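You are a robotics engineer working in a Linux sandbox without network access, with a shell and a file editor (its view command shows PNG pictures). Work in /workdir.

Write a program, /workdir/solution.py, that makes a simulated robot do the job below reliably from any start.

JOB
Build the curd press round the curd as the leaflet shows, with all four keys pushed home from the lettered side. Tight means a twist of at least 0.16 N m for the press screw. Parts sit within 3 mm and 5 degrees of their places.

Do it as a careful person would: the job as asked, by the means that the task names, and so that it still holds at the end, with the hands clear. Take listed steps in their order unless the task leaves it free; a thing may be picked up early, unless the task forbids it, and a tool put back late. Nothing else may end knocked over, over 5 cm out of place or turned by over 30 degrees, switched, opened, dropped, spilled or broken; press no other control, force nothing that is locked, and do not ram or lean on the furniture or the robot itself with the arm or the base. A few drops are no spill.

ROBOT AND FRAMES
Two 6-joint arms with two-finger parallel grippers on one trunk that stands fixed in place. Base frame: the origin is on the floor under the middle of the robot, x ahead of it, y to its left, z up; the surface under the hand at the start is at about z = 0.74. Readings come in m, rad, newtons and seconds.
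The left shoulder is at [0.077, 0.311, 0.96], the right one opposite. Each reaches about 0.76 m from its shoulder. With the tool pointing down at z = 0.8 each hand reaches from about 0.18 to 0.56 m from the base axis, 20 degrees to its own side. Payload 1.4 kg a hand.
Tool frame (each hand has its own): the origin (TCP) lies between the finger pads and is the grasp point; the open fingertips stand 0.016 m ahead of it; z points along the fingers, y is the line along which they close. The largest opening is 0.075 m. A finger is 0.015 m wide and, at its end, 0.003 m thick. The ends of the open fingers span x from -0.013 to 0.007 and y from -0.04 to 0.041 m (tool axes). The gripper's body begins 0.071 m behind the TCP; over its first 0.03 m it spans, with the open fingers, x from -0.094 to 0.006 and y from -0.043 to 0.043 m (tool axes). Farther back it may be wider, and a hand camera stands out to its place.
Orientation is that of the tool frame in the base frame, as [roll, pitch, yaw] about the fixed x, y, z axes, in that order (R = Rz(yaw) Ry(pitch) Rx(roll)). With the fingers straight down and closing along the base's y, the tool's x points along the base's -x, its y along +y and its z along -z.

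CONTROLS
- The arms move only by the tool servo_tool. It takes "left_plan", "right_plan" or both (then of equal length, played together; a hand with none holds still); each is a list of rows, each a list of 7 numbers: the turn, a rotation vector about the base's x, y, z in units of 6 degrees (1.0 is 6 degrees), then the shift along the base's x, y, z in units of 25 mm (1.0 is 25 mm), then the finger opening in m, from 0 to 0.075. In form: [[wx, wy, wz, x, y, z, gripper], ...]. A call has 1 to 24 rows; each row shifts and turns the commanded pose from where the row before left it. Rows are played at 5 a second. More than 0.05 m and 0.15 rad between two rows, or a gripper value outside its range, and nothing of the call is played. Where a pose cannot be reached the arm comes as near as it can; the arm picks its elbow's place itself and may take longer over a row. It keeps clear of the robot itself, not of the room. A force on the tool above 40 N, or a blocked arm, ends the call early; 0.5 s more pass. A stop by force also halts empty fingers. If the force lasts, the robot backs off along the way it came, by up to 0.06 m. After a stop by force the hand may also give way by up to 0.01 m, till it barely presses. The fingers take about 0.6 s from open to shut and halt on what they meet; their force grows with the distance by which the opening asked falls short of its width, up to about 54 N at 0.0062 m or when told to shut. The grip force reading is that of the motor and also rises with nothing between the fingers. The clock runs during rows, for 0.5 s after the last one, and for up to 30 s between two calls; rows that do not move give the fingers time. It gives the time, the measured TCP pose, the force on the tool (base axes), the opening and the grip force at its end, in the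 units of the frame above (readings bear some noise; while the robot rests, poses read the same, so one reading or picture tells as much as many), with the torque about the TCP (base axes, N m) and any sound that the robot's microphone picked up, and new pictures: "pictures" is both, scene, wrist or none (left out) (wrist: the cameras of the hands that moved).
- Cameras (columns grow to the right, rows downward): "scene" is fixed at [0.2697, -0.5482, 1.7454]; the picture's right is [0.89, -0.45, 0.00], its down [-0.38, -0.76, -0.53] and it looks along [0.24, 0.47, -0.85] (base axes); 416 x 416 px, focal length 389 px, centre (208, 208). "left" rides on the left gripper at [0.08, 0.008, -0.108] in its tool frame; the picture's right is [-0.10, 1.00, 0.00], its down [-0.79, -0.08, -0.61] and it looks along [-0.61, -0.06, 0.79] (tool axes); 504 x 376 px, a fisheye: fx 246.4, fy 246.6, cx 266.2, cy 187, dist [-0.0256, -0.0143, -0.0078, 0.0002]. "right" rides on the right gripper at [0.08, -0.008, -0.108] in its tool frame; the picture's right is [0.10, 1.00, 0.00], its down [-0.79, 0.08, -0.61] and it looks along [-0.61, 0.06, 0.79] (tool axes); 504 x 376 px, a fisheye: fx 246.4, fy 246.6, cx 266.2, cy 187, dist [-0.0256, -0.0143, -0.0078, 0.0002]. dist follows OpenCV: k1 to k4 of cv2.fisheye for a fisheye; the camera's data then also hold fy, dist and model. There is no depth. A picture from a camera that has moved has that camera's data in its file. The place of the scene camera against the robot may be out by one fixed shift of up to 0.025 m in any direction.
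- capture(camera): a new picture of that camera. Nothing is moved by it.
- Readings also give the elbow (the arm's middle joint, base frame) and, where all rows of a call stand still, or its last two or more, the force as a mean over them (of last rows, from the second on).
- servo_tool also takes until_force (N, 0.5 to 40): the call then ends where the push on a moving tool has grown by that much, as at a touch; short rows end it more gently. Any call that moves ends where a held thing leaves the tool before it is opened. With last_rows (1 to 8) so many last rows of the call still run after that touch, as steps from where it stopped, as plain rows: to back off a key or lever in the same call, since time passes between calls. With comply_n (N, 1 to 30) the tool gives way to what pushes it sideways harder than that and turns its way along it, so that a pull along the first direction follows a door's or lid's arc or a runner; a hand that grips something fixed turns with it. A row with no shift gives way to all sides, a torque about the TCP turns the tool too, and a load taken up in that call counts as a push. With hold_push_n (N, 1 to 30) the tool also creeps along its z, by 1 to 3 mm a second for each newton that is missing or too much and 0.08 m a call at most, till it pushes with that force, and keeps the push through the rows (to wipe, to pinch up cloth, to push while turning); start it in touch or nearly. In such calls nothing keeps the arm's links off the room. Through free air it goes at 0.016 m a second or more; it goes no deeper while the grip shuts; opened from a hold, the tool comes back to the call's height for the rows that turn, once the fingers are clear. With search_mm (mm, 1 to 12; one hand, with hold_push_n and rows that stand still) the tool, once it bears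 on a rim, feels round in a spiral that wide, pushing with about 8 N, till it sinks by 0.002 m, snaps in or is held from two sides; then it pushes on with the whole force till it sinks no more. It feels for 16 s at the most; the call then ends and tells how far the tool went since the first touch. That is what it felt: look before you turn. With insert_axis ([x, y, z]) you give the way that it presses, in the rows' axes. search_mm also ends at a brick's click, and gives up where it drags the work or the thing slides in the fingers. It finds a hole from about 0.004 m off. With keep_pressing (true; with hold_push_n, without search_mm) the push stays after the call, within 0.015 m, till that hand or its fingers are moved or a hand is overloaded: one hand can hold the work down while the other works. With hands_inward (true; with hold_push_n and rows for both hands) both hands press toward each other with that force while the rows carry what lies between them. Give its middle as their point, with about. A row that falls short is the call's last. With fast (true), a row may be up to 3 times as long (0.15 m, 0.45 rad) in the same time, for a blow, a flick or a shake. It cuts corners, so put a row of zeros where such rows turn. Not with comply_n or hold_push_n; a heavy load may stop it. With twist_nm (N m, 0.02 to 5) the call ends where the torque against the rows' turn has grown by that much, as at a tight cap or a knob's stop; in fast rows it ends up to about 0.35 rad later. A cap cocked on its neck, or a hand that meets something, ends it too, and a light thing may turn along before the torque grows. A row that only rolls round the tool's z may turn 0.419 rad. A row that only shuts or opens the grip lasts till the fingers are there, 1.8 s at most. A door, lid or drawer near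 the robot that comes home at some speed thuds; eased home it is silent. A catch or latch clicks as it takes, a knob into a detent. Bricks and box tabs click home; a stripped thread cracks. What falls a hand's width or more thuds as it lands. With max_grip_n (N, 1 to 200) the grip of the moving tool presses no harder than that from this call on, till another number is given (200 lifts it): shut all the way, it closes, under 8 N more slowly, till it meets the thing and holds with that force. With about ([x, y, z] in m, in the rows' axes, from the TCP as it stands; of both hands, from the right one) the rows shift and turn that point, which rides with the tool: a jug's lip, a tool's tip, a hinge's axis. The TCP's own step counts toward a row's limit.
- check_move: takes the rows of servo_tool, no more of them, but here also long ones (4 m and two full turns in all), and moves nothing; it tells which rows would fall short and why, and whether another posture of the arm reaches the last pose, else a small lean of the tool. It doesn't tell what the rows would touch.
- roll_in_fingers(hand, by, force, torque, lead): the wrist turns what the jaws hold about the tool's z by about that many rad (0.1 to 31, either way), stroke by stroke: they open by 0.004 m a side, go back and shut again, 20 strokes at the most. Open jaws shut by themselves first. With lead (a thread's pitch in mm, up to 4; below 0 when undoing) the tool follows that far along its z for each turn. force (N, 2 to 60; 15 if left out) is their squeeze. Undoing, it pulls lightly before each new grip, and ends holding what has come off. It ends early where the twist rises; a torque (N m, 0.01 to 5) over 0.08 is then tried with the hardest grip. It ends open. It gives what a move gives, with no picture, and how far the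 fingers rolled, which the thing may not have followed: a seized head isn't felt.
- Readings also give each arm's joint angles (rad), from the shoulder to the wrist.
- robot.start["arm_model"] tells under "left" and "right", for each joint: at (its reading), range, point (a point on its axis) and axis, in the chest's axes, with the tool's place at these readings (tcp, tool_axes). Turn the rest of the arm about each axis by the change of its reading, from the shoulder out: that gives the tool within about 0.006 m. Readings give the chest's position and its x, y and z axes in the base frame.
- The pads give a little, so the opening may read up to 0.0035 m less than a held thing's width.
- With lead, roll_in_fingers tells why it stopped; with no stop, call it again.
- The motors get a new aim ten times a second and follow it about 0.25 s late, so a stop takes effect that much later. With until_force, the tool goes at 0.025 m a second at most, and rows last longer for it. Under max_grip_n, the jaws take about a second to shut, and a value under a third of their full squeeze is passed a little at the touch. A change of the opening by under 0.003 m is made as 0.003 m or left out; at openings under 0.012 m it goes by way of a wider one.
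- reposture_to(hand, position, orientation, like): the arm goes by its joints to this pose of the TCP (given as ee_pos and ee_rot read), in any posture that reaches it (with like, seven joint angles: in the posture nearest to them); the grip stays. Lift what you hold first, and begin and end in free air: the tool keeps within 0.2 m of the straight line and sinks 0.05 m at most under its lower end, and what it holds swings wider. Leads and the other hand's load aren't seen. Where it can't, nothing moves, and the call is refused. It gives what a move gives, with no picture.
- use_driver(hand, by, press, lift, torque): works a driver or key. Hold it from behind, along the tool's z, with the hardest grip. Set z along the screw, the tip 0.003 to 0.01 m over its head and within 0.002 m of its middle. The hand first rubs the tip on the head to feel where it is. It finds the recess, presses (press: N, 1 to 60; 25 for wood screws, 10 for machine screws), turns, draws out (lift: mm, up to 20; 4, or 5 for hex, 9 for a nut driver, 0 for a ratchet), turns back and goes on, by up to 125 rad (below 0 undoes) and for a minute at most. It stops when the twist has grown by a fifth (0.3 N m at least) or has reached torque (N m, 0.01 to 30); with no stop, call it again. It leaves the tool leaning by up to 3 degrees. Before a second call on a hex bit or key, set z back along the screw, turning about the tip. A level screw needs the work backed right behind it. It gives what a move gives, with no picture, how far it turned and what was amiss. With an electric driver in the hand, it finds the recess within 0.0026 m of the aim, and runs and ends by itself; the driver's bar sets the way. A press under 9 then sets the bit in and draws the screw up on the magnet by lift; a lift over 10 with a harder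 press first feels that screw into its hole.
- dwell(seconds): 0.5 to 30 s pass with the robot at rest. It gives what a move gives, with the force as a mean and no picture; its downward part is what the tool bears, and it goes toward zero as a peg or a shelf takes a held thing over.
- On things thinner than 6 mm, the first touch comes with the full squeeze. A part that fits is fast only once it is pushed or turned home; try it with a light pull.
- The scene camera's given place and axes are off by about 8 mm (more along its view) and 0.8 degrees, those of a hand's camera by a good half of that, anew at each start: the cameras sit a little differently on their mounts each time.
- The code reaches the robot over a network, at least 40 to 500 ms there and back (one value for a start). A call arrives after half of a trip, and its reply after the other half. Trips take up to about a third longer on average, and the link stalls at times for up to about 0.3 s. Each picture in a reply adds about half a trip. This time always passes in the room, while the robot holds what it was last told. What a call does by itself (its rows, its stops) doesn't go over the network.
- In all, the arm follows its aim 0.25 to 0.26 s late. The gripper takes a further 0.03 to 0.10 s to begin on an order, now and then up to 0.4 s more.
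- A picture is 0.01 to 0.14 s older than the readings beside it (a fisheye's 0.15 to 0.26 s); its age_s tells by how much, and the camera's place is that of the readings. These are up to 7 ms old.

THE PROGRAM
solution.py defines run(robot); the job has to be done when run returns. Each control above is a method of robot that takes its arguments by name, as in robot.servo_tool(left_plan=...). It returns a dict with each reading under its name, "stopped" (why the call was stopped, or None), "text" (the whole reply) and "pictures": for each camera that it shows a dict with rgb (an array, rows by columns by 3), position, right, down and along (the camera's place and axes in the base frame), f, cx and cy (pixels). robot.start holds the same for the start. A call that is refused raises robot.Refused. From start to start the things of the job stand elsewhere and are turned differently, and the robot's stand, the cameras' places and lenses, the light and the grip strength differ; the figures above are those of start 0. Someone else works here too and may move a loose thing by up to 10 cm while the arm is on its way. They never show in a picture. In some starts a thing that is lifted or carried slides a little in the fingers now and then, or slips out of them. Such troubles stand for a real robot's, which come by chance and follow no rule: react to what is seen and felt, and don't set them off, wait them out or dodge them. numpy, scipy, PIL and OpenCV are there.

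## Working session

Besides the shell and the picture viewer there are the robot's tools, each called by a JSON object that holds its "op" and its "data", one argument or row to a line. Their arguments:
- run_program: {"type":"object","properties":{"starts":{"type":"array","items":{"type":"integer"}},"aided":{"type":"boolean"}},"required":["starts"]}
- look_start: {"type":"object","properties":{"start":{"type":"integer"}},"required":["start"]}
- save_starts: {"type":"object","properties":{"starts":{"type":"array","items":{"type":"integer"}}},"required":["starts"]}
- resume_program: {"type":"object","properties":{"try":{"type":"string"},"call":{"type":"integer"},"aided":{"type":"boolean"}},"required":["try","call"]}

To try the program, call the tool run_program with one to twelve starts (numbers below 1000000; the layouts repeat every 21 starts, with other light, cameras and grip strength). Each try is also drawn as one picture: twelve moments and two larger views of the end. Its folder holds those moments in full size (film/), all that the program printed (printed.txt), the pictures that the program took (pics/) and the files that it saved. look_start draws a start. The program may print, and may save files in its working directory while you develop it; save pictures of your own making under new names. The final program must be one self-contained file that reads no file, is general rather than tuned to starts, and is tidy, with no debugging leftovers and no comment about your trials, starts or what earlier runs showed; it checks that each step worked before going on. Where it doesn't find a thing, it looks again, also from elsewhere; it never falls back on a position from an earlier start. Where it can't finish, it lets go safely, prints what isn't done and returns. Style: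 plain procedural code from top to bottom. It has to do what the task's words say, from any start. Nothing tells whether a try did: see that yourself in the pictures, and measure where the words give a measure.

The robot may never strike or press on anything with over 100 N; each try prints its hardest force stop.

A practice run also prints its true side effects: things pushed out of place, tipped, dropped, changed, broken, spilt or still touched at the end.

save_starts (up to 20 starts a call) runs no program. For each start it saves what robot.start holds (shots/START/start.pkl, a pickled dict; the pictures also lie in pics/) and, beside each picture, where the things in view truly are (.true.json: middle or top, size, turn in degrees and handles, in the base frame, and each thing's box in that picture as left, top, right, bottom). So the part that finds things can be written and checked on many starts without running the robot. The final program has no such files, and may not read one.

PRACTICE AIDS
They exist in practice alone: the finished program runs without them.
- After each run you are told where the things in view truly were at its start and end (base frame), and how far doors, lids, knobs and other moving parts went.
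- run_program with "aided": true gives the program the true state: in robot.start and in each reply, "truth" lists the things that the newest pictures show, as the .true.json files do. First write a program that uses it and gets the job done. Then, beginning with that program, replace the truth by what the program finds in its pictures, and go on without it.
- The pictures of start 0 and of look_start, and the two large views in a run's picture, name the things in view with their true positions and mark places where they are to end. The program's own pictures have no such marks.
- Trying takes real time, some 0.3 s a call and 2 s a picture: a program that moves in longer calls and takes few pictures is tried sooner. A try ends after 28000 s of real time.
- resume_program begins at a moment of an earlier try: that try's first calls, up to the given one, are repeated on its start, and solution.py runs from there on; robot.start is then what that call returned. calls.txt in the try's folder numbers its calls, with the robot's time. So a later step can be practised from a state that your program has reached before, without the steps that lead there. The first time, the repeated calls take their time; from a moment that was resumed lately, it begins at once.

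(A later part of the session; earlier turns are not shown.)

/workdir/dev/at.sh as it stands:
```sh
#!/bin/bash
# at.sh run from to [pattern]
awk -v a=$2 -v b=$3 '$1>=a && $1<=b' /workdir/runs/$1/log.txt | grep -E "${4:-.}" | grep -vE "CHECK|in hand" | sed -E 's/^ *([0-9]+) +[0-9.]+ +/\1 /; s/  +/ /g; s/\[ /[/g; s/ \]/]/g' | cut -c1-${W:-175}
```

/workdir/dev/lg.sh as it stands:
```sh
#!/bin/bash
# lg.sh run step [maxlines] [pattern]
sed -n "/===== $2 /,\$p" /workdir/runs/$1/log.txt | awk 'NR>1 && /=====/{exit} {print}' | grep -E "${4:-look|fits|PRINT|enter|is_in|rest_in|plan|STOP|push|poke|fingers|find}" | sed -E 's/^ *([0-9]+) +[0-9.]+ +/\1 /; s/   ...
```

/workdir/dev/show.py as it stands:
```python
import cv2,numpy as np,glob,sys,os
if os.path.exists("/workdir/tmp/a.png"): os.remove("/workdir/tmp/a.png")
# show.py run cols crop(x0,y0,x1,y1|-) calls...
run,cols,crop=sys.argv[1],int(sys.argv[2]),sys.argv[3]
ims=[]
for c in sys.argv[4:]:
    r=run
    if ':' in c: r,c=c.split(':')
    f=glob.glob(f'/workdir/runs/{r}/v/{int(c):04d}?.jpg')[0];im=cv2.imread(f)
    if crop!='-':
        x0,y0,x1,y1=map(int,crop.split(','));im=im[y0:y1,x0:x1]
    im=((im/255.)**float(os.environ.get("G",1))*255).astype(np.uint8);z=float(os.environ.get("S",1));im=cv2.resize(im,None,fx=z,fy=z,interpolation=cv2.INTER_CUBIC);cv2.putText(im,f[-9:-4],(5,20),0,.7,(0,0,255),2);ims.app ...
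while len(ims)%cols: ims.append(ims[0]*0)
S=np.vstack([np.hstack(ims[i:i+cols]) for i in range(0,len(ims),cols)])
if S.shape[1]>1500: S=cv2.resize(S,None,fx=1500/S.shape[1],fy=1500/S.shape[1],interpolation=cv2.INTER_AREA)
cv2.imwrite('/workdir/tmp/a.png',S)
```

View /workdir/tmp/a.png

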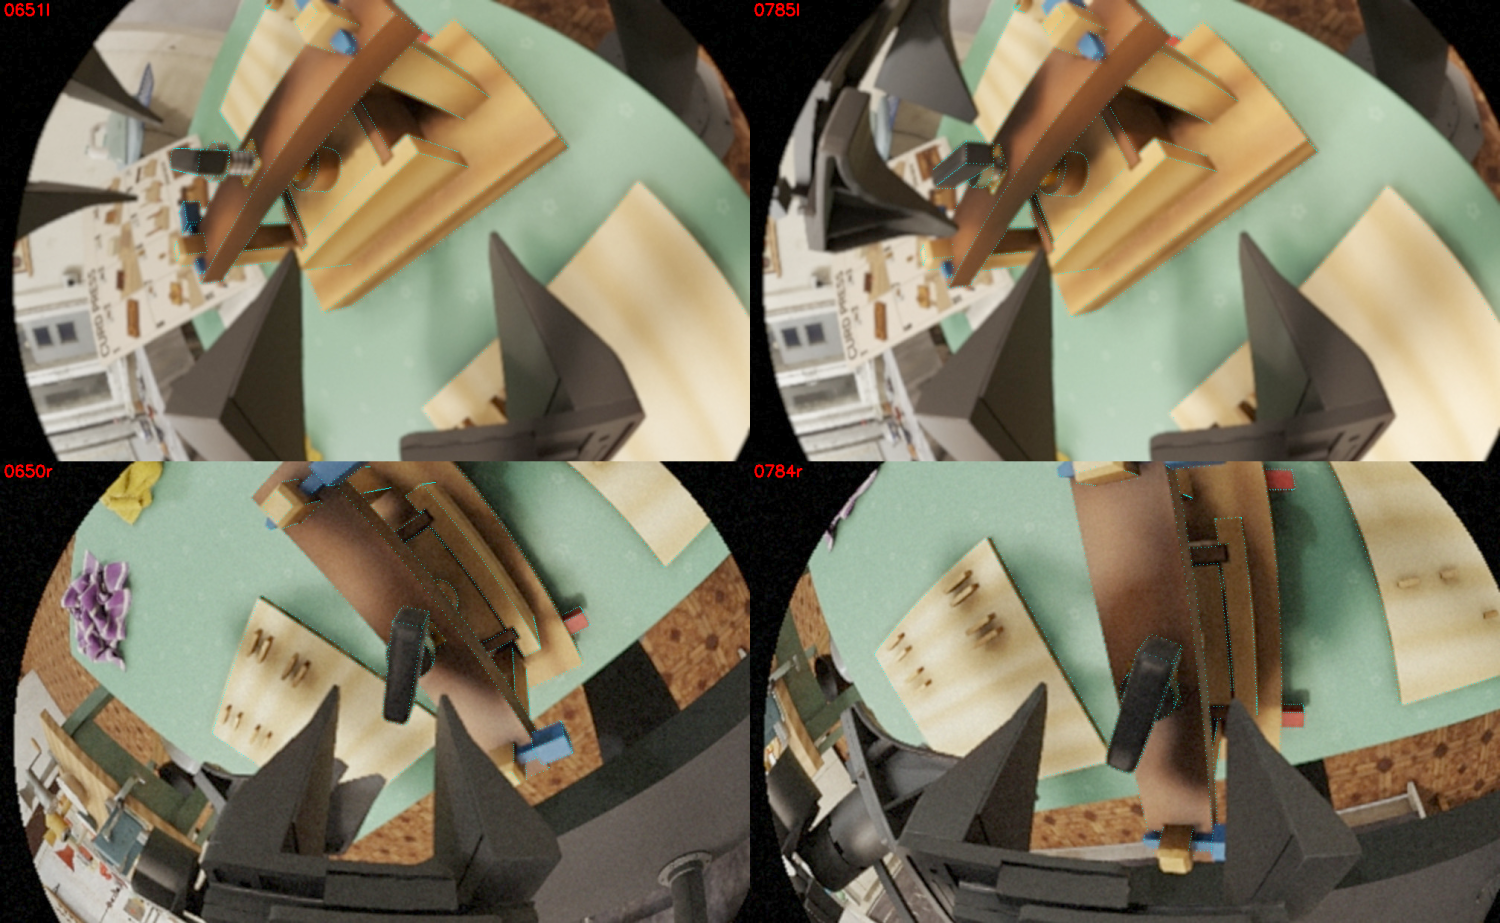

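```bash
cd /workdir && W=175 dev/at.sh 023_start3 100 128 "plan|PRINT|fits|=====|enter|toe|rest_in|is_in|push|curd|fingers"; W=175 dev/at.sh 023_start10 112 137 "plan|PRINT|fits|=====|enter|toe|rest_in|is_in|push|curd|fingers"
```

```text
101 set_toe 2 foot [1.7 -1.1 13.4] rot [-0.2 -0.7 -0.2] toe [1.7 -1.1 13.4] F [0. 0. 0.]
102 push 1 foot [1.2 -1.3 12.6] rot [-0.2 -0.3 -0.2] toe [1.2 -1.3 12.6] F [0. 0. 0.]
103 push 7 foot [2.6 0.8 9.5] rot [-0.1 -0.8 -0.] toe [2.6 0.8 9.5] F [-0. 0. -1.5]
104 push 1 foot [2.6 0.7 8.8] rot [-0. -0.4 -0.1] toe [2.6 0.7 8.8] F [0. 0. 0.]
105 push 7 foot [3.7 0.8 6.5] rot [-0. -0.7 -0.3] toe [3.7 0.8 6.5] F [-0. 0. -1.5]
106 rest_in 2 foot [3.7 1. 6.3] rot [-0. -0.6 -0.3] toe [3.7 1. 6.3] F [-0. 0. -2.6]
107 insert 2 foot [3.2 1.9 6.7] rot [0.1 -0.1 -0.3] toe [3.2 1.9 6.7] F [0. 0. 0.]
116 set_toe 2 foot [0.6 0.2 7.4] rot [-0.1 -0.2 0.1] toe [0.6 0.2 7.4] F [0. 0. 0.]
117 push 1 foot [0.5 0.2 7.5] rot [-0.1 -0.2 0.1] toe [0.5 0.2 7.5] F [0. 0. 0.]
118 push 7 foot [1.4 0.5 7.1] rot [-0.1 -0.7 0.] toe [1.4 0.5 7.1] F [-0. 0. -1.5]
119 rest_in 2 foot [1.1 0.8 6.6] rot [-0. -0.3 0.] toe [1.1 0.8 6.6] F [-0. 0. -2.6]
120 fingers l 63.0 -> 63.5 F 0.1 moved [-0.4 0.3 -0.5]
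122 look l base 0.88/953/0 d0.1,0.0 | curd 0.85/284/20 d7.1,0.7 T [-3.5 0.8 28.5] est [-1.6 0.6 28.2] tilt 0 yaw 0.0
123 look r base 0.83/1002/0 d0.1,0.1 | curd 0.75/228/6 d1.2,0.7 T [-3.5 0.8 28.5] est [-2.5 0.9 28.7] tilt 0 yaw 0.0
123 fits False foot [-2.6 0.7 0.7] rot [-0.6 0.2 -0.4] [0.73 0.8] -> foot [-2.6 0.7 0.7] rot [-0.6 0.2 -0.4]
126 look l base 0.68/1068/2 d0.5,0.1 | curd 0.78/257/3 d0.5,0.4 T [-3.4 0.8 28.5] est [-2.6 0.9 28.5] tilt 0 yaw 0.0
127 look r base 0.84/650/1 d0.9,0.1 | curd 0.67/219/2 d0.4,0.1 T [-3.5 0.8 28.5] est [-2.5 0.7 28.4] tilt 0 yaw 0.0
127 fits False foot [-2.6 0.7 0.4] rot [-0.2 0.1 -0.4] [0.61 0.71] -> foot [-2.6 0.7 0.4] rot [-0.2 0.1 -0.4]
127 PRINT Trying again: the curd has not stayed in its place
127 plan curd left -0.0 direct pt [0. 0. 20.] lean 6 skew 0 seat [418. 6. 793.]
113 set_toe 2 foot [-1.4 1.7 3.3] rot [0.1 -0.1 -0.1] toe [-1.4 1.7 3.3] F [0. 0. 0.]
114 push 1 foot [-1.8 1.9 1.9] rot [0.1 -0.1 -0.1] toe [-1.8 1.9 1.9] F [0. 0. 0.]
115 rest_in 2 foot [-3. 2.4 -2.8] rot [0.2 0.3 0.1] toe [-3. 2.4 -2.8] F [0. -0. -2.6]
116 insert 2 foot [-4.8 3.1 8.5] rot [0.3 0.5 0.1] toe [-4.8 3.1 8.5] F [0. 0. 0.]
120 set_toe 2 foot [-1.1 -1.2 2.9] rot [-0.1 -0. -0.] toe [-1.1 -1.2 2.9] F [0. 0. 0.]
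121 push 1 foot [-1.1 -1.2 1.2] rot [-0. 0.1 -0.] toe [-1.1 -1.2 1.2] F [0. 0. 0.]
122 rest_in 2 foot [-3.8 0.3 -3.3] rot [0.2 0.6 0.] toe [-3.8 0.3 -3.3] F [0. -0. -2.6]
123 insert 2 foot [-5.1 0.2 7.7] rot [0.3 0.9 -0.1] toe [-5.1 0.2 7.7] F [0. 0. 0.]
127 set_toe 2 foot [0.4 1.7 0.5] rot [0.2 0.3 -0.1] toe [0.4 1.7 0.5] F [0. 0. 0.]
128 rest_in 2 foot [0.1 1. -3.7] rot [0.2 0.4 -0.1] toe [0.1 1. -3.7] F [0. -0. -2.6]
129 fingers l 63.0 -> 63.0 F 0.2 moved [-0.1 0. -0.]
131 look l base 0.88/1015/1 d0.5,0.1 | curd 0.80/297/8 d3.4,0.7 T [-4.2 0. 28.5] est [-1.7 0.8 26.7] tilt 0 yaw 180.0
132 look r base 0.83/1204/1 d0.3,0.0 | plate! 0.37/153/28 d0.0,0.0 | curd 0.63/128/9 d2.2,0.3 T [-4.2 0. 28.5] est [-3. 1. 28.2] tilt 0 yaw 180.0
132 fits False foot [-3.3 0.9 0.2] rot [-0.2 0.7 0.1] [0.66 0.78] -> foot [-3.3 0.9 0.2] rot [-0.2 0.7 0.1]
135 look l base 0.69/1042/1 d0.3,0.1 | curd 0.74/301/5 d0.4,0.6 T [-4.2 0. 28.5] est [-3.3 1.1 28.2] tilt 0 yaw 180.0
136 look r base 0.80/988/1 d0.6,0.2 | curd 0.72/274/2 d0.4,0.1 T [-4.2 0. 28.5] est [-3.4 1.2 28.2] tilt 0 yaw 180.0
136 fits False foot [-3.5 1.2 0.2] rot [-0.1 0.2 -0.1] [0.36 0.72] -> foot [-3.5 1.2 0.2] rot [-0.1 0.2 -0.1]
136 PRINT Trying again: the curd has not stayed in its place
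136 plan curd right -0.0 direct pt [0. 0. 20.] lean 6 skew 0 seat [430. -3. 794.]
```

```bash
cd /workdir && W=175 dev/at.sh 023_start12 266 315 "plan|PRINT|fits|=====|enter|toe|rest_in|is_in|push|follow|fingers"; W=175 dev/at.sh 023_start10 355 364 "plan|PRINT|follow";  W=175 dev/at.sh 023_start16 244 252 "plan|PRINT|follow"
```

```text
268 fits True foot [-0.5 0.7 -1.3] rot [0.4 0.1 -2.3] [] -> foot [-0.1 0. -0.] rot [0.2 -0.3 -2.]
268 ===== 8 follower
268 plan follower left -0.0 direct pt [0. 0. 22.] lean 5 skew 0 seat [422. -1. 833.]
270 look l follow! 0.22/718/9 d0.0,0.0 T d[-146. 109. 7.] tilt 0 yaw -117.0
271 PRINT Trying again: the follower is not where it was
273 find follower False 0.32 False
275 find follower False 0.33 False
277 find follower False 0.41 False
279 find follower True 0.47 [307. 331. 768.]
279 plan follower left -0.0 direct pt [0. 0. 22.] lean 1 skew 0 seat [421. -0. 833.]
281 look l follow! 0.15/811/7 d0.0,0.0 T d[58. -48. -3.] tilt 0 yaw -114.0
282 PRINT Trying again: the follower is not where it was
284 find follower True 0.58 [363. 281. 766.]
284 plan follower left -0.0 direct pt [0. 0. 22.] lean 0 skew 0 seat [421. -0. 833.]
286 look l follow 0.71/671/3 d0.8,0.7 T d[2. 2. -1.] tilt 0 yaw -114.0
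288 look l follow 0.67/681/1 d0.4,0.3 T d[3. 2. -1.] tilt 0 yaw -114.0
290 fingers l 0.0 -> 30.6 F 55.9 moved [0.1 0.2 0.1]
292 look l follow 0.68/745/0 d0.3,0.4 T d[3. 2. -0.] tilt 0 yaw -114.0
292 plan follower left -0.0 direct pt [-0.19 -0.98 21.49] lean 1 skew 0 seat [421. -0. 833.]
296 look l base 0.91/749/1 d0.5,0.1 | follow 0.74/745/1 d0.1,0.5 T [0.9 -0.3 98.5] est [0.7 0.3 99.4] tilt 7 yaw 0.0
297 look r base 0.83/418/1 d0.6,0.1 | follow 0.68/330/1 d0.4,0.3 T [0.9 -0.3 98.5] est [0.7 0.4 99.7] tilt 7 yaw 0.0
299 look l base 0.90/813/1 d0.5,0.1 | follow 0.70/746/0 d0.1,0.1 T [3.3 -1.7 87.5] est [2.4 -0.8 88.2] tilt 7 yaw 0.0
300 look r base 0.83/420/5 d1.0,0.2 | follow 0.71/336/4 d0.3,0.4 T [3.3 -1.7 87.5] est [2.5 -0.8 88.3] tilt 7 yaw 0.0
301 set_toe 2 foot [2.9 -2.8 14.9] rot [-5. -3.3 -0.1] toe [3.1 -3. 9.9] F [0. -0. -0.8]
302 enter 2 foot [-1.6 2.2 11.] rot [-4.5 -2.9 0.] toe [-1.5 2.1 6.4] F [-1.3 0.4 -1.]
303 enter 2 foot [0.3 2.9 0.7] rot [0.6 -0. -0.1] F [0. -0. -1.5]
304 rest_in 2 foot [0.9 2.5 -0.1] rot [0.5 0. -0.1] F [0. 0. -1.1]
305 look l base 0.88/1194/2 d0.8,0.1 | follow 0.73/372/1 d0.3,1.0 T [1.6 1.1 62.5] est [1.2 1.8 63.1] tilt 0 yaw 0.0
306 look r base 0.87/401/1 d0.4,0.0 | follow 0.59/92/3 d0.7,0.3 T [1.6 1.1 62.5] est [1.1 1.7 63.7] tilt 0 yaw 0.0
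306 is_in True foot [1.1 2. 0.2] rot [1.1 -0.1 -0.3]
307 fingers l 41.0 -> 41.4 F 0.1 moved [0.4 -0.2 -0.2]
309 look l base 0.88/1087/1 d0.7,0.1 | follow 0.77/474/1 d0.8,0.6 T [1.6 1.1 63.5] est [1.4 1.7 64.4] tilt 0 yaw 0.0
310 look r base 0.88/398/1 d0.1,0.0 | follow 0.56/170/2 d0.6,0.9 T [1.6 1.1 63.5] est [1.4 1.9 63.9] tilt 0 yaw 0.0
310 fits False foot [1.2 2.2 0.4] rot [1.3 0.7 0.1] [0.64 0.7] -> foot [1.2 2.2 0.4] rot [1.3 0.7 0.1]
313 look l base 0.96/103/0 d0.4,0.1 | follow 0.77/298/4 d0.8,0.7 T [1.6 1.1 63.5] est [1.4 1.7 63.6] tilt 0 yaw 0.0
314 look r base 0.79/407/1 d0.3,0.2 | follow 0.76/286/1 d0.2,0.2 T [1.6 1.1 63.5] est [1.4 1.8 63.6] tilt 0 yaw 0.0
314 fits False foot [1.3 1.9 0.1] rot [0.6 0.3 0.1] [0.64 0.74] -> foot [1.3 1.9 0.1] rot [0.6 0.3 0.1]
314 PRINT Trying again: the follower has not stayed in its place
314 plan follower left -0.0 direct pt [0. 0. 22.] lean 1 skew 0 seat [422. -0. 833.]
357 ===== 8 follower
357 plan follower left -0.17 direct pt [0. 0. 22.] lean 39 skew 0 seat [430. -3. 833.]
359 look l follow! 0.41/565/2 d0.0,0.0 T d[-5. 5. -1.] tilt 10 yaw 96.0
360 PRINT Trying again: the follower is not where it was
362 find follower True 0.59 [653. 141. 759.]
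362 plan follower left -0.19 direct pt [0. 0. 22.] lean 43 skew 0 seat [430. -3. 833.]
364 look l follow 0.60/574/15 d1.7,1.1 T d[-10. 7. 2.] tilt 10 yaw 96.0
245 ===== 8 follower
245 plan follower left -0.01 direct pt [0. 0. 22.] lean 12 skew 0 seat [421. -1. 833.]
247 look l follow! 0.44/641/2 d0.0,0.0 T d[3. -9. -1.] tilt 0 yaw -89.0
248 PRINT Trying again: the follower is not where it was
250 find follower False 0.42 False
252 find follower False 0.47 False
```

```bash
cd /workdir && grep -hE "plan (side|end) board.*skew [1-9]" runs/02[123]_start*/log.txt | awk '{print $4,$5,$(NF-6),$(NF-5),$(NF-4)}' | sed 's/seat//' | awk '{print $1,$2,$3,$4,$5}' | sort | uniq -c | sort -rn | head; grep -E "plan (side|end) board.*skew (1[0-9]|2[0-9])" runs/02[123]_start*/log.txt | cut -c6-120;  for s in 2 3 6 10 11 12 13 14 15 16 17 18; do dev/lg.sh 023_start$s 3 200 "curd" | grep " T \[" | tail -1 | sed -E 's/.* T /T /'; done; G=.7 S=1 python3 dev/show.py 023_start10 3 - 714 717 719 721 735 739
```

```text
      6 side board 14 skew 12
      6 end board 14 skew 6
      5 end board 25 skew 6
      4 side board 9 skew 6
      4 end board 19 skew 6
      3 side board 7 skew 6
      3 side board 19 skew 6
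      3 side board 18 skew 12
      3 side board 14 skew 6
      2 side board 50 skew 12
021_start10/log.txt: 136  305.6 plan side board left -1.24 direct pt [ 0.  0. 72.] lean 18 skew 12 seat [433.  36. 
021_start17/log.txt: 131  302.9 plan side board left -1.78 direct pt [ 0.  0. 72.] lean 18 skew 12 seat [432.  24. 
021_start17/log.txt: 193  442.1 plan end board left -1.44 direct pt [ 0.  0. 60.] lean 27 skew 12 seat [374.   1. 7
021_start18/log.txt: 109  222.1 plan side board left -1.84 staging pt [ 0.  0. 68.] lean 50 skew 12 seat [489. 476.
021_start18/log.txt: 202  410.1 plan end board left -1.63 direct pt [ 0.  0. 58.] lean 19 skew 18 seat [368.  27. 7
021_start18/log.txt: 206  425.6 plan end board left -1.31 direct pt [ 0.  0. 60.] lean 18 skew 12 seat [368.  27. 7
021_start2/log.txt: 108  216.9 plan side board left -1.16 direct pt [ 0.  0. 72.] lean 14 skew 12 seat [429.  18. 7
021_start9/log.txt: 125  256.4 plan side board left -1.24 direct pt [ 0.  0. 72.] lean 14 skew 12 seat [429.  36. 7
022_start10/log.txt: 148  303.3 plan side board left -1.21 direct pt [ 0.  0. 70.] lean 14 skew 12 seat [443.  36. 
022_start10/log.txt: 158  324.4 plan side board left -1.53 staging pt [ 0.  0. 68.] lean 12 skew 12 seat [477. 286.
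023_start10/log.txt: 209  413.7 plan side board left -1.16 direct pt [ 0.  0. 70.] lean 14 skew 12 seat [439.  33. 
023_start17/log.txt: 116  249.7 plan side board left -1.65 direct pt [ 0.  0. 72.] lean 18 skew 12 seat [433.  25. 
023_start17/log.txt: 180  391.1 plan end board left -1.35 direct pt [ 0.  0. 60.] lean 27 skew 12 seat [375.   1. 7
023_start18/log.txt: 117  228.5 plan side board left -1.87 staging pt [ 0.  0. 68.] lean 50 skew 12 seat [446. 420.
023_start2/log.txt: 118  231.3 plan side board left -1.11 direct pt [ 0.  0. 70.] lean 14 skew 12 seat [430.  10. 7
023_start3/log.txt: 185  397.6 plan side board left -1.1 direct pt [ 0.  0. 70.] lean 14 skew 12 seat [431.  41. 77
T [-1.1 0.8 28.5] est [-3.2 -1.2 29.3] tilt 0 yaw -1.0
T [-1.6 1.5 28.5] est [-0.8 1.1 27.9] tilt 0 yaw -1.0
T [-1. -0. 28.5] est [-0.6 0.9 28.] tilt 0 yaw 180.0
T [-0.8 -1.1 28.5] est [0.1 -0.5 27.7] tilt 0 yaw 180.0
T [0. 0. 28.5] est [-0.2 -0.6 28.4] tilt 0 yaw 0.0
T [1. 0.1 28.5] est [-0.1 0.4 28.6] tilt 0 yaw 0.0
T [-0.8 -1.2 28.5] est [-0.8 -1. 28.2] tilt 0 yaw 180.0
T [-1.8 -1.3 28.5] est [-0.9 -0.2 28.] tilt 0 yaw 180.0
T [1.1 -0.5 28.5] est [0.4 -0.6 28.5] tilt 0 yaw 180.0
T [-1.1 -0.3 28.5] est [-1.1 0.9 28.] tilt 0 yaw -1.0
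T [-1.3 0.8 28.5] est [-0.5 0.6 28.3] tilt 0 yaw 0.0
T [-1.6 -0.5 28.6] est [-1.3 -0.1 28.3] tilt 1 yaw 180.0
```

View /workdir/tmp/a.png

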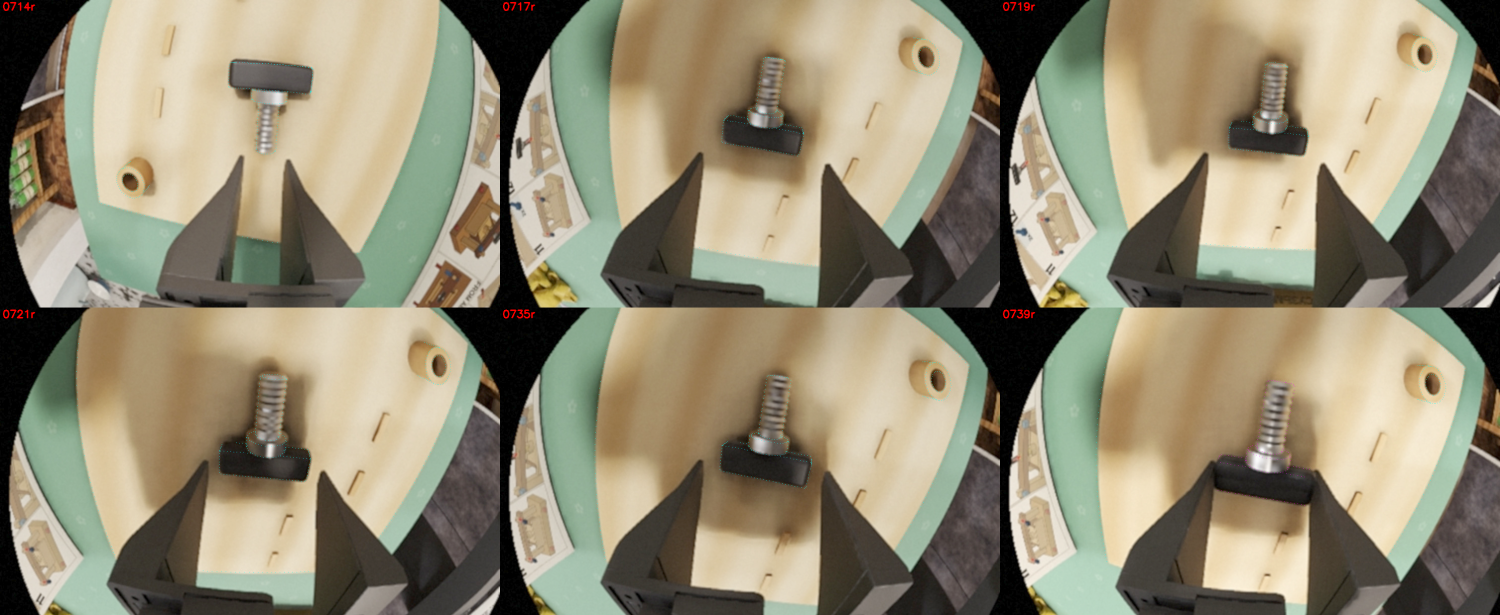

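```bash
cd /workdir && wc -l src/*.py && cat src/a_geom.py src/b_shapes.py src/c_parts.py
```

```text
   184 src/a_geom.py
   112 src/b_shapes.py
    64 src/c_parts.py
   230 src/d_vision.py
    25 src/e_hand.py
   220 src/f_state.py
   287 src/g_find.py
   143 src/h_room.py
   266 src/i_grasp.py
   276 src/j_move.py
   405 src/k_skills.py
   105 src/l_screw.py
   166 src/m_job.py
  2483 total
"""Builds the curd press of the leaflet round the curd.

Every part is found by fitting its edges in the pictures of the hand cameras. One Kalman filter holds
the poses of the parts and the errors of the arms, so that each part is put in its place relative to
what it has to fit into. Poses are 4 x 4 matrices, in m and rad.
"""
import itertools
from types import SimpleNamespace

import cv2
import numpy as np
from scipy.optimize import linprog
from scipy.spatial.transform import Rotation

cv2.setNumThreads(1)

MM = 0.001
DEG = np.pi / 180
TABLE = 0.74
TRAY = 0.75
WIDE = 0.075
HANDS = ("left", "right")
SIDE = {"left": 1, "right": -1}
BOTH = (-1, 1)
X, Y, Z = np.eye(3)
DOWN = np.diag([-1.0, 1.0, -1.0])

job = SimpleNamespace()


class Trouble(Exception):
    """A step that did not work."""


# ---------------------------------------------------------------- poses (one, or arrays of them)

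def round_axis(axis, angle):
    R = np.zeros(np.shape(angle) + (3, 3))
    i, j = (axis + 1) % 3, (axis + 2) % 3
    R[..., axis, axis] = 1
    R[..., i, i] = R[..., j, j] = np.cos(angle)
    R[..., j, i] = np.sin(angle)
    R[..., i, j] = -R[..., j, i]
    return R


def rx(angle):
    return round_axis(0, angle)


def ry(angle):
    return round_axis(1, angle)


def rz(angle):
    return round_axis(2, angle)


def turn(vector):
    return Rotation.from_rotvec(vector).as_matrix()


def turn_of(R):
    return Rotation.from_matrix(R).as_rotvec()


def frame(p=(0, 0, 0), R=np.eye(3)):
    T = np.zeros(np.broadcast_shapes(np.shape(p)[:-1], np.shape(R)[:-2]) + (4, 4))
    T[..., :3, :3], T[..., :3, 3], T[..., 3, 3] = R, p, 1
    return T


def inv(T):
    R = np.swapaxes(T[..., :3, :3], -1, -2)
    return frame(-(R @ T[..., :3, 3:])[..., 0], R)


def carry(T, points):
    points = np.asarray(points, float)
    return points @ np.swapaxes(T[..., :3, :3], -1, -2) + (T[..., :3, 3] if points.ndim == 1 else T[..., None, :3, 3])


def shifted(T, by):
    return frame(T[..., :3, 3] + by, T[..., :3, :3])


def nudged(T, six):
    """T turned about its own origin by the first three of six and shifted by the rest, in the outer axes."""
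    return frame(T[..., :3, 3] + six[..., 3:], turn(six[..., :3]) @ T[..., :3, :3])


def gap(A, B):
    """The nudge that takes A to B."""
    return np.concatenate([turn_of(B[..., :3, :3] @ np.swapaxes(A[..., :3, :3], -1, -2)), B[..., :3, 3] - A[..., :3, 3]], -1)


def between(A, B, count):
    return nudged(A, np.linspace(0, 1, count)[:, None] * gap(A, B))


def pivot(point, vector):
    """The motion that turns by a rotation vector about a point."""
    return frame(point, turn(vector)) @ frame(-np.asarray(point, float))


def yaw_of(T):
    return np.arctan2(T[1, 0], T[0, 0])


def wrap(angle, period=2 * np.pi):
    return (angle + period / 2) % period - period / 2


def norm(v):
    return np.linalg.norm(v, axis=-1)


def unit(v):
    return v / (norm(v)[..., None] + 1e-12)


def aim(yaw, lean=0.0, roll=0.0):
    """Tool orientation, from degrees: fingers down, leaning by lean toward the direction yaw, then rolled."""
    return rz(yaw * DEG) @ ry(-lean * DEG) @ rz(roll * DEG) @ DOWN


# ---------------------------------------------------------------- the arms' kinematics

JOINT_LOW = np.array([-2.58, -1.53, 0.24, -1.536, 0.035, -2.059])
JOINT_HIGH = np.array([3.01, 2.05, 3.05, 1.536, 3.107, 2.059])
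JOINT_FLEX = np.array([0.13, 0.13, 0.13, 0.067, 0.067, 0.067])
JOINT_STIFFNESS = np.array([80, 80, 80, 10, 10, 10]) / (1 + JOINT_FLEX)
JOINT_BACKLASH = np.array([1.6, 0, 0, 0, 0.5, 0]) * 1e-3
JOINT_STICKING = np.array([4.2, 6.0, 1.8, 2.1, 4.9, 3.0]) * 1e-3
UPPER_ARM = np.array([0, 0, 0.264])
FOREARM = np.array([0.245, 0, 0.06])
WRIST = 0.074
WRIST_TO_TCP = np.array([0.044, 0, 0.1663])


def chain(side, q):
    """The joints' axes and points on them, and the tool's pose, all from the shoulder."""
    R = rz(-side * q[..., 0])
    p = 0.02 * R[..., 0]
    axes, points = [-side * R[..., 2]], [0 * p]
    for angle, link in ((q[..., 1], UPPER_ARM), (q[..., 2] - np.pi / 2, FOREARM), (q[..., 3] - np.pi / 2, -WRIST * Z)):
        axes.append(R[..., 1])
        points.append(p)
        R = R @ ry(angle)
        p = p + R @ link
    axes.append(side * R[..., 0])
    R = R @ rx(side * (q[..., 4] - np.pi / 2))
    axes.append(side * R[..., 2])
    R = R @ rz(side * q[..., 5]) @ DOWN
    return np.stack(axes, -2), np.stack(points + [p, p], -2), frame(p + R @ WRIST_TO_TCP, R)


def joints_for(side, T):
    """Joint angles for a tool pose given from the shoulder; NaN where the arm is too short."""
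    w = T[..., :3, 3] - T[..., :3, :3] @ WRIST_TO_TCP
    heading = np.arctan2(w[..., 1], w[..., 0])
    M = rz(-heading) @ T[..., :3, :3] @ DOWN
    pitch = np.arctan2(M[..., 0, 2], M[..., 2, 2])
    x, z = np.hypot(w[..., 0], w[..., 1]) - 0.02 + WRIST * np.sin(pitch), w[..., 2] + WRIST * np.cos(pitch)
    a, b = norm(UPPER_ARM), norm(FOREARM)
    cosine = (x * x + z * z - a * a - b * b) / (2 * a * b)
    bend = np.arccos(np.where(np.abs(cosine) < 1, cosine, np.nan))
    lift = np.arctan2(x, z) - np.arctan2(b * np.sin(bend), a + b * cosine)
    elbow = bend + np.arctan2(FOREARM[2], FOREARM[0])
    return np.stack([-side * heading, lift, elbow, pitch - lift - elbow + np.pi,
                     np.pi / 2 - side * np.arcsin(np.clip(M[..., 1, 2], -1, 1)), side * np.arctan2(M[..., 1, 0], M[..., 1, 1])], -1)


def leeway(q):
    """How far the nearest joint is from its limit, or the arm from being stretched; below 0 out of reach."""
    free = np.minimum(np.minimum(q - JOINT_LOW, JOINT_HIGH - q).min(-1), 0.5 * (q[..., 2] - 0.4))
    return np.nan_to_num(np.minimum(free, 1.25 - np.abs(q[..., 4] - np.pi / 2)), nan=-1.0)


def nominal_mount(side):
    along = unit(np.array([-0.61, -0.061 * side, 0.79]))
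    right = np.array([-0.1 * side, 1, 0])
    right = unit(right - along * (right @ along))
    return frame([0.08, 0.008 * side, -0.108], np.column_stack([right, np.cross(along, right), along]))


# ---------------------------------------------------------------- shapes of the parts (sizes in mm)

def block(length, width, bottom, top, x=0.0, y=0.0):
    return np.array([[x - length / 2, y - width / 2, bottom], [x + length / 2, y + width / 2, top]]) * MM


def merged_boxes(full, grid):
    """Few boxes that together cover the filled cells of a grid."""
    left, boxes = full.copy(), []
    while left.any():
        low = np.argwhere(left)[0]
        high = low + 1
        for axis in range(3):
            while high[axis] < full.shape[axis]:
                high[axis] += 1
                if not full[tuple(map(slice, low, high))].all():
                    high[axis] -= 1
                    break
        left[tuple(map(slice, low, high))] = False
        boxes.append([[grid[a][low[a]] for a in range(3)], [grid[a][high[a]] for a in range(3)]])
    return np.array(boxes)


def shape(blocks, holes=(), rounds=(), lines=(), skip=(), step=2.0, fillet=0.0):
    """Edge points and solid boxes of a part made of blocks less holes, plus upright cylinders.

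    rounds are (x, y, radius, bottom, top); one with bottom == top is only a circle. lines are further
    edges, and no edges are kept inside the blocks of skip. The outer edges are rounded by fillet.
    """
    points, tangents, weights, boxes = [], [], [], []

    def add_line(a, b, weight):
        n = max(1, round(norm(b - a) / (step * MM)))
        points.extend(a + (b - a) * (np.arange(n)[:, None] + 0.5) / n)
        tangents.extend([(b - a) / n] * n)
        weights.extend([weight] * n)

    if len(blocks):
        grid = [np.unique(np.round([b[:, a] for b in (*blocks, *holes)], 6)) for a in range(3)]
        middles = np.stack(np.meshgrid(*[(g[1:] + g[:-1]) / 2 for g in grid], indexing="ij"), -1)
        full = inside(middles, blocks) & ~inside(middles, holes)
        boxes = list(merged_boxes(full, grid))
        for axis in range(3):
            order = [axis, (axis + 1) % 3, (axis + 2) % 3]
            cells = np.pad(full.transpose(order), ((0, 0), (1, 1), (1, 1))).astype(int)
            around = cells[:, 1:, 1:] + cells[:, :-1, 1:] + cells[:, 1:, :-1] + cells[:, :-1, :-1]
            for count, weight in ((1, 1.0), (3, 0.3)):
                change = np.diff(np.pad(around == count, ((1, 1), (0, 0), (0, 0))).astype(int), axis=0)
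                starts, ends = (np.argwhere(change.transpose(1, 2, 0) == c) for c in (1, -1))
                for (j, k, first), (_, _, last) in zip(starts, ends):
                    a, b = np.zeros((2, 3))
                    a[order] = grid[axis][first], grid[order[1]][j], grid[order[2]][k]
                    b[order] = grid[axis][last], grid[order[1]][j], grid[order[2]][k]
                    add_line(a, b, weight)
    for a, b in lines:
        add_line(np.array(a) * MM, np.array(b) * MM, 1.0)
    diagonals = np.array(list(itertools.product(BOTH, repeat=3)))
    filled = inside(np.reshape(points, (-1, 1, 3)) + 0.02 * MM * diagonals, boxes)
    outward, tubes = list(-(filled @ diagonals) / 2 * (filled.sum(1) == 2)[:, None]), []
    for x, y, radius, bottom, top in rounds:
        n = max(16, round(2 * np.pi * radius / step))
        ring = np.column_stack([np.cos(np.arange(n) * 2 * np.pi / n), np.sin(np.arange(n) * 2 * np.pi / n), np.zeros(n)])
        for z, (weight, face) in {bottom: (0.5, -Z), top: (1.0, Z)}.items():
            outward.extend(ring + face)
            points.extend((ring * radius + [x, y, z]) * MM)
            tangents.extend(np.cross(Z, ring) * radius * MM * 2 * np.pi / n)
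            weights.extend([weight] * n)
        if top > bottom:
            tubes.append(np.array([x, y, radius, bottom, top]) * MM)
            boxes += [block(2 * radius * np.cos(a), 2 * radius * np.sin(a), bottom, top, x, y) for a in np.array([15, 45, 75]) * DEG]
    points, boxes = np.array(points), np.array(boxes)
    keep = ~inside(points, skip)
    return SimpleNamespace(points=points[keep], tangents=np.array(tangents)[keep], weights=np.array(weights)[keep],
                           boxes=boxes, tubes=tubes, low=boxes[:, 0].min(0), high=boxes[:, 1].max(0),
                           skin=skin_of(boxes, 2.5 * step * MM), bevels=np.array(outward)[keep] * fillet * MM)


def corners_of(boxes):
    return np.array([list(itertools.product(*box.T)) for box in boxes])


def middle_of(form):
    return (form.low + form.high) / 2


def laden(form, loads):
    """A shape together with others that stand square on it."""
    parts = [(form, np.eye(4))] + loads
    return SimpleNamespace(**{
        **vars(form), "points": np.vstack([carry(T, part.points) for part, T in parts]),
        "tangents": np.vstack([part.tangents @ T[:3, :3].T for part, T in parts]), "weights": np.concatenate([part.weights for part, _ in parts]),
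        "bevels": np.vstack([part.bevels @ T[:3, :3].T for part, T in parts]), "boxes": np.sort(np.concatenate([carry(T, part.boxes) for part, T in parts]), 1)})


def skin_of(boxes, step):
    """Points spread over the outer faces of boxes."""
    points = []
    for (low, high), axis, end in itertools.product(boxes, range(3), range(2)):
        ticks = [a + (b - a) * (np.arange(n) + 0.5) / n for a, b, n in zip(low, high, np.ceil((high - low) / step).astype(int))]
        ticks[axis] = [high[axis] + 0.05 * MM if end else low[axis] - 0.05 * MM]
        points.extend(itertools.product(*ticks))
    points = np.array(points)
    return points[~inside(points, boxes)]


def inside(points, boxes):
    result = np.zeros(points.shape[:-1], bool)
    for low, high in boxes:
        result |= ((points >= low - 1e-7) & (points <= high + 1e-7)).all(-1)
    return result
def key_shape(shank):
    """A key along y, from the shoulder of its head; the tip is tapered."""
    taper = [((4 * a, shank - 5, 4 * b), (2.2 * a, shank, 2.2 * b)) for a in BOTH for b in BOTH]
    return shape([block(16, 22, -8, 8, y=-11), block(8, shank - 5, -4, 4, y=(shank - 5) / 2), block(4.4, 5, -2.2, 2.2, y=shank - 2.5)],
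                 lines=taper, skip=[block(9, 4.9, -5, 5, y=shank - 5 + 2.45)], fillet=1)


def square(size, z):
    return [((a * size / 2, b * size / 2, z), (-b * size / 2, a * size / 2, z)) for a in BOTH for b in BOTH]


BASE = shape([block(270, 130, -40, 0)],
             [block(26.6, 26.6, -32, 1, x=100 * s) for s in BOTH] + [block(140.6, 14.4, -12, 1, y=37.4 * s) for s in BOTH]
             + [block(89, 58, -3, 1)] + [block(9, 110, -23.2, -14.2, x=100 * s, y=-20) for s in BOTH], step=4)
PLATE = shape([block(88, 57, 0, 11)], [block(3, 70, 8, 12, x=12.1 * (i - 2.5)) for i in range(6)])
PLATE.weights[(np.abs(PLATE.points[:, :2]) < np.array([43, 28]) * MM).all(1)] *= 0.3
CURD = shape([block(84, 54, 0, 40)], skip=[block(9, 9, z - 4.5, z + 4.5, 42 * a, 27 * b) for a in BOTH for b in BOTH for z in (0, 40)], fillet=4)
SIDE_BOARD = shape([block(140, 14, 0, 74)], [block(10.8, 10, -1, 75, x=50 * s, y=7) for s in BOTH])
END_BOARD = shape([block(9.8, 70, 0, 62)], fillet=1.5)
FOLLOWER = shape([block(88, 59, 0, 10)], rounds=[(0, 0, 16, 10, 31), (0, 0, 9.3, 31, 31)])
PAD = shape([], rounds=[(0, 0, 9, 0, 19)], fillet=1.6)
UPRIGHT = shape([block(26, 26, 0, 132.5), block(18, 18, 132.5, 174), block(12, 12, 174, 178)],
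                [block(9, 40, z - 4.5, z + 4.5) for z in (13, 159.5)], skip=[block(20, 20, 173.9, 177.9)])
LONG_KEY = key_shape(88)
SHORT_KEY = key_shape(42)
BEAM = shape([block(250, 40, 0, 22)], [block(19, 19, -1, 23, x=100 * s) for s in BOTH], [(0, 0, 7.9, 22, 22)], square(22, 22), step=3)
SCREW = shape([block(56, 13.4, 46, 64)], rounds=[(0, 0, 7.1, 0, 37.5), (0, 0, 12, 37.5, 46)], fillet=2)
HOLDER = shape([], rounds=[(0, 0, 14, 0, 20), (0, 0, 7.8, 20, 20)])
TRAYS = {"left": shape([block(276.6, 291.3, -10, 0)], step=5), "right": shape([block(283, 288.6, -10, 0)], step=5)}
CLEATS = {"left": [block(26, 32, 0, 12, x, y) for x in (56.3, 111.3) for y in (65, -90.5)],
          "right": [block(6, 22, 0, 4, x, y) for x, y in ((-32, 114.6), (-32, 64.6), (-76, 14.6), (-76, -35.4))]}

FLAT = np.eye(3)
ON_SIDE = rx(90 * DEG)
ALONG_X = rz(-90 * DEG)


def kind(form, colour, *rests):
    """rests: the ways a part may lie, each as its orientation, the heights of its outlines in mm and its period in degrees."""
    return SimpleNamespace(form=form, colour=colour, rests=rests)


KINDS = {
    "left tray": kind(TRAYS["left"], "pale", (rz(-30 * DEG), [5], 60)),
    "right tray": kind(TRAYS["right"], "pale", (rz(-30 * DEG), [5], 60)),
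    "base": kind(BASE, "oak", (FLAT, [40], 180)),
    "beam": kind(BEAM, "walnut", (FLAT, [21], 180)),
    "long key": kind(LONG_KEY, "red", (FLAT, [11], 360)),
    "short key": kind(SHORT_KEY, "blue", (FLAT, [11], 360)),
    "curd": kind(CURD, "white", (FLAT, [39], 180)),
    "plate": kind(PLATE, "walnut", (FLAT, [7.9], 180)),
    "side board": kind(SIDE_BOARD, "oak", (FLAT, [73], 360)),
    "end board": kind(END_BOARD, "walnut", (FLAT, [61], 180)),
    "upright": kind(UPRIGHT, "oak", (ON_SIDE @ rz(90 * DEG), [21], 360)),
    "follower": kind(FOLLOWER, "oak", (FLAT, [9, 30], 180)),
    "holder": kind(HOLDER, "oak", (FLAT, [19], 1)),
    "screw": kind(SCREW, "black", (ON_SIDE, [11], 360), (FLAT, [62], 180)),
    "pad": kind(PAD, "brass", (FLAT, [18], 1), (ON_SIDE, [9], 180))}

# The racks and rests of the trays: what each is made for, where (mm) and how turned.
RACKS = {
    "left": [(name, (x, y, 0), R) for name, y, R in (("side board", 65, ALONG_X), ("end board", -90.5, FLAT)) for x in (56.3, 111.3)],
    "right": [("long key", (-108, y, 8), ALONG_X) for y in (114.6, 64.6)] + [("short key", (-108, y, 8), ALONG_X) for y in (14.6, -35.4)]
    + [("upright", (x, 124.4, 13), ON_SIDE @ rz(90 * DEG)) for x in (0, 52)] + [("holder", (-87.4, -98.8, 0), FLAT)]}
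```

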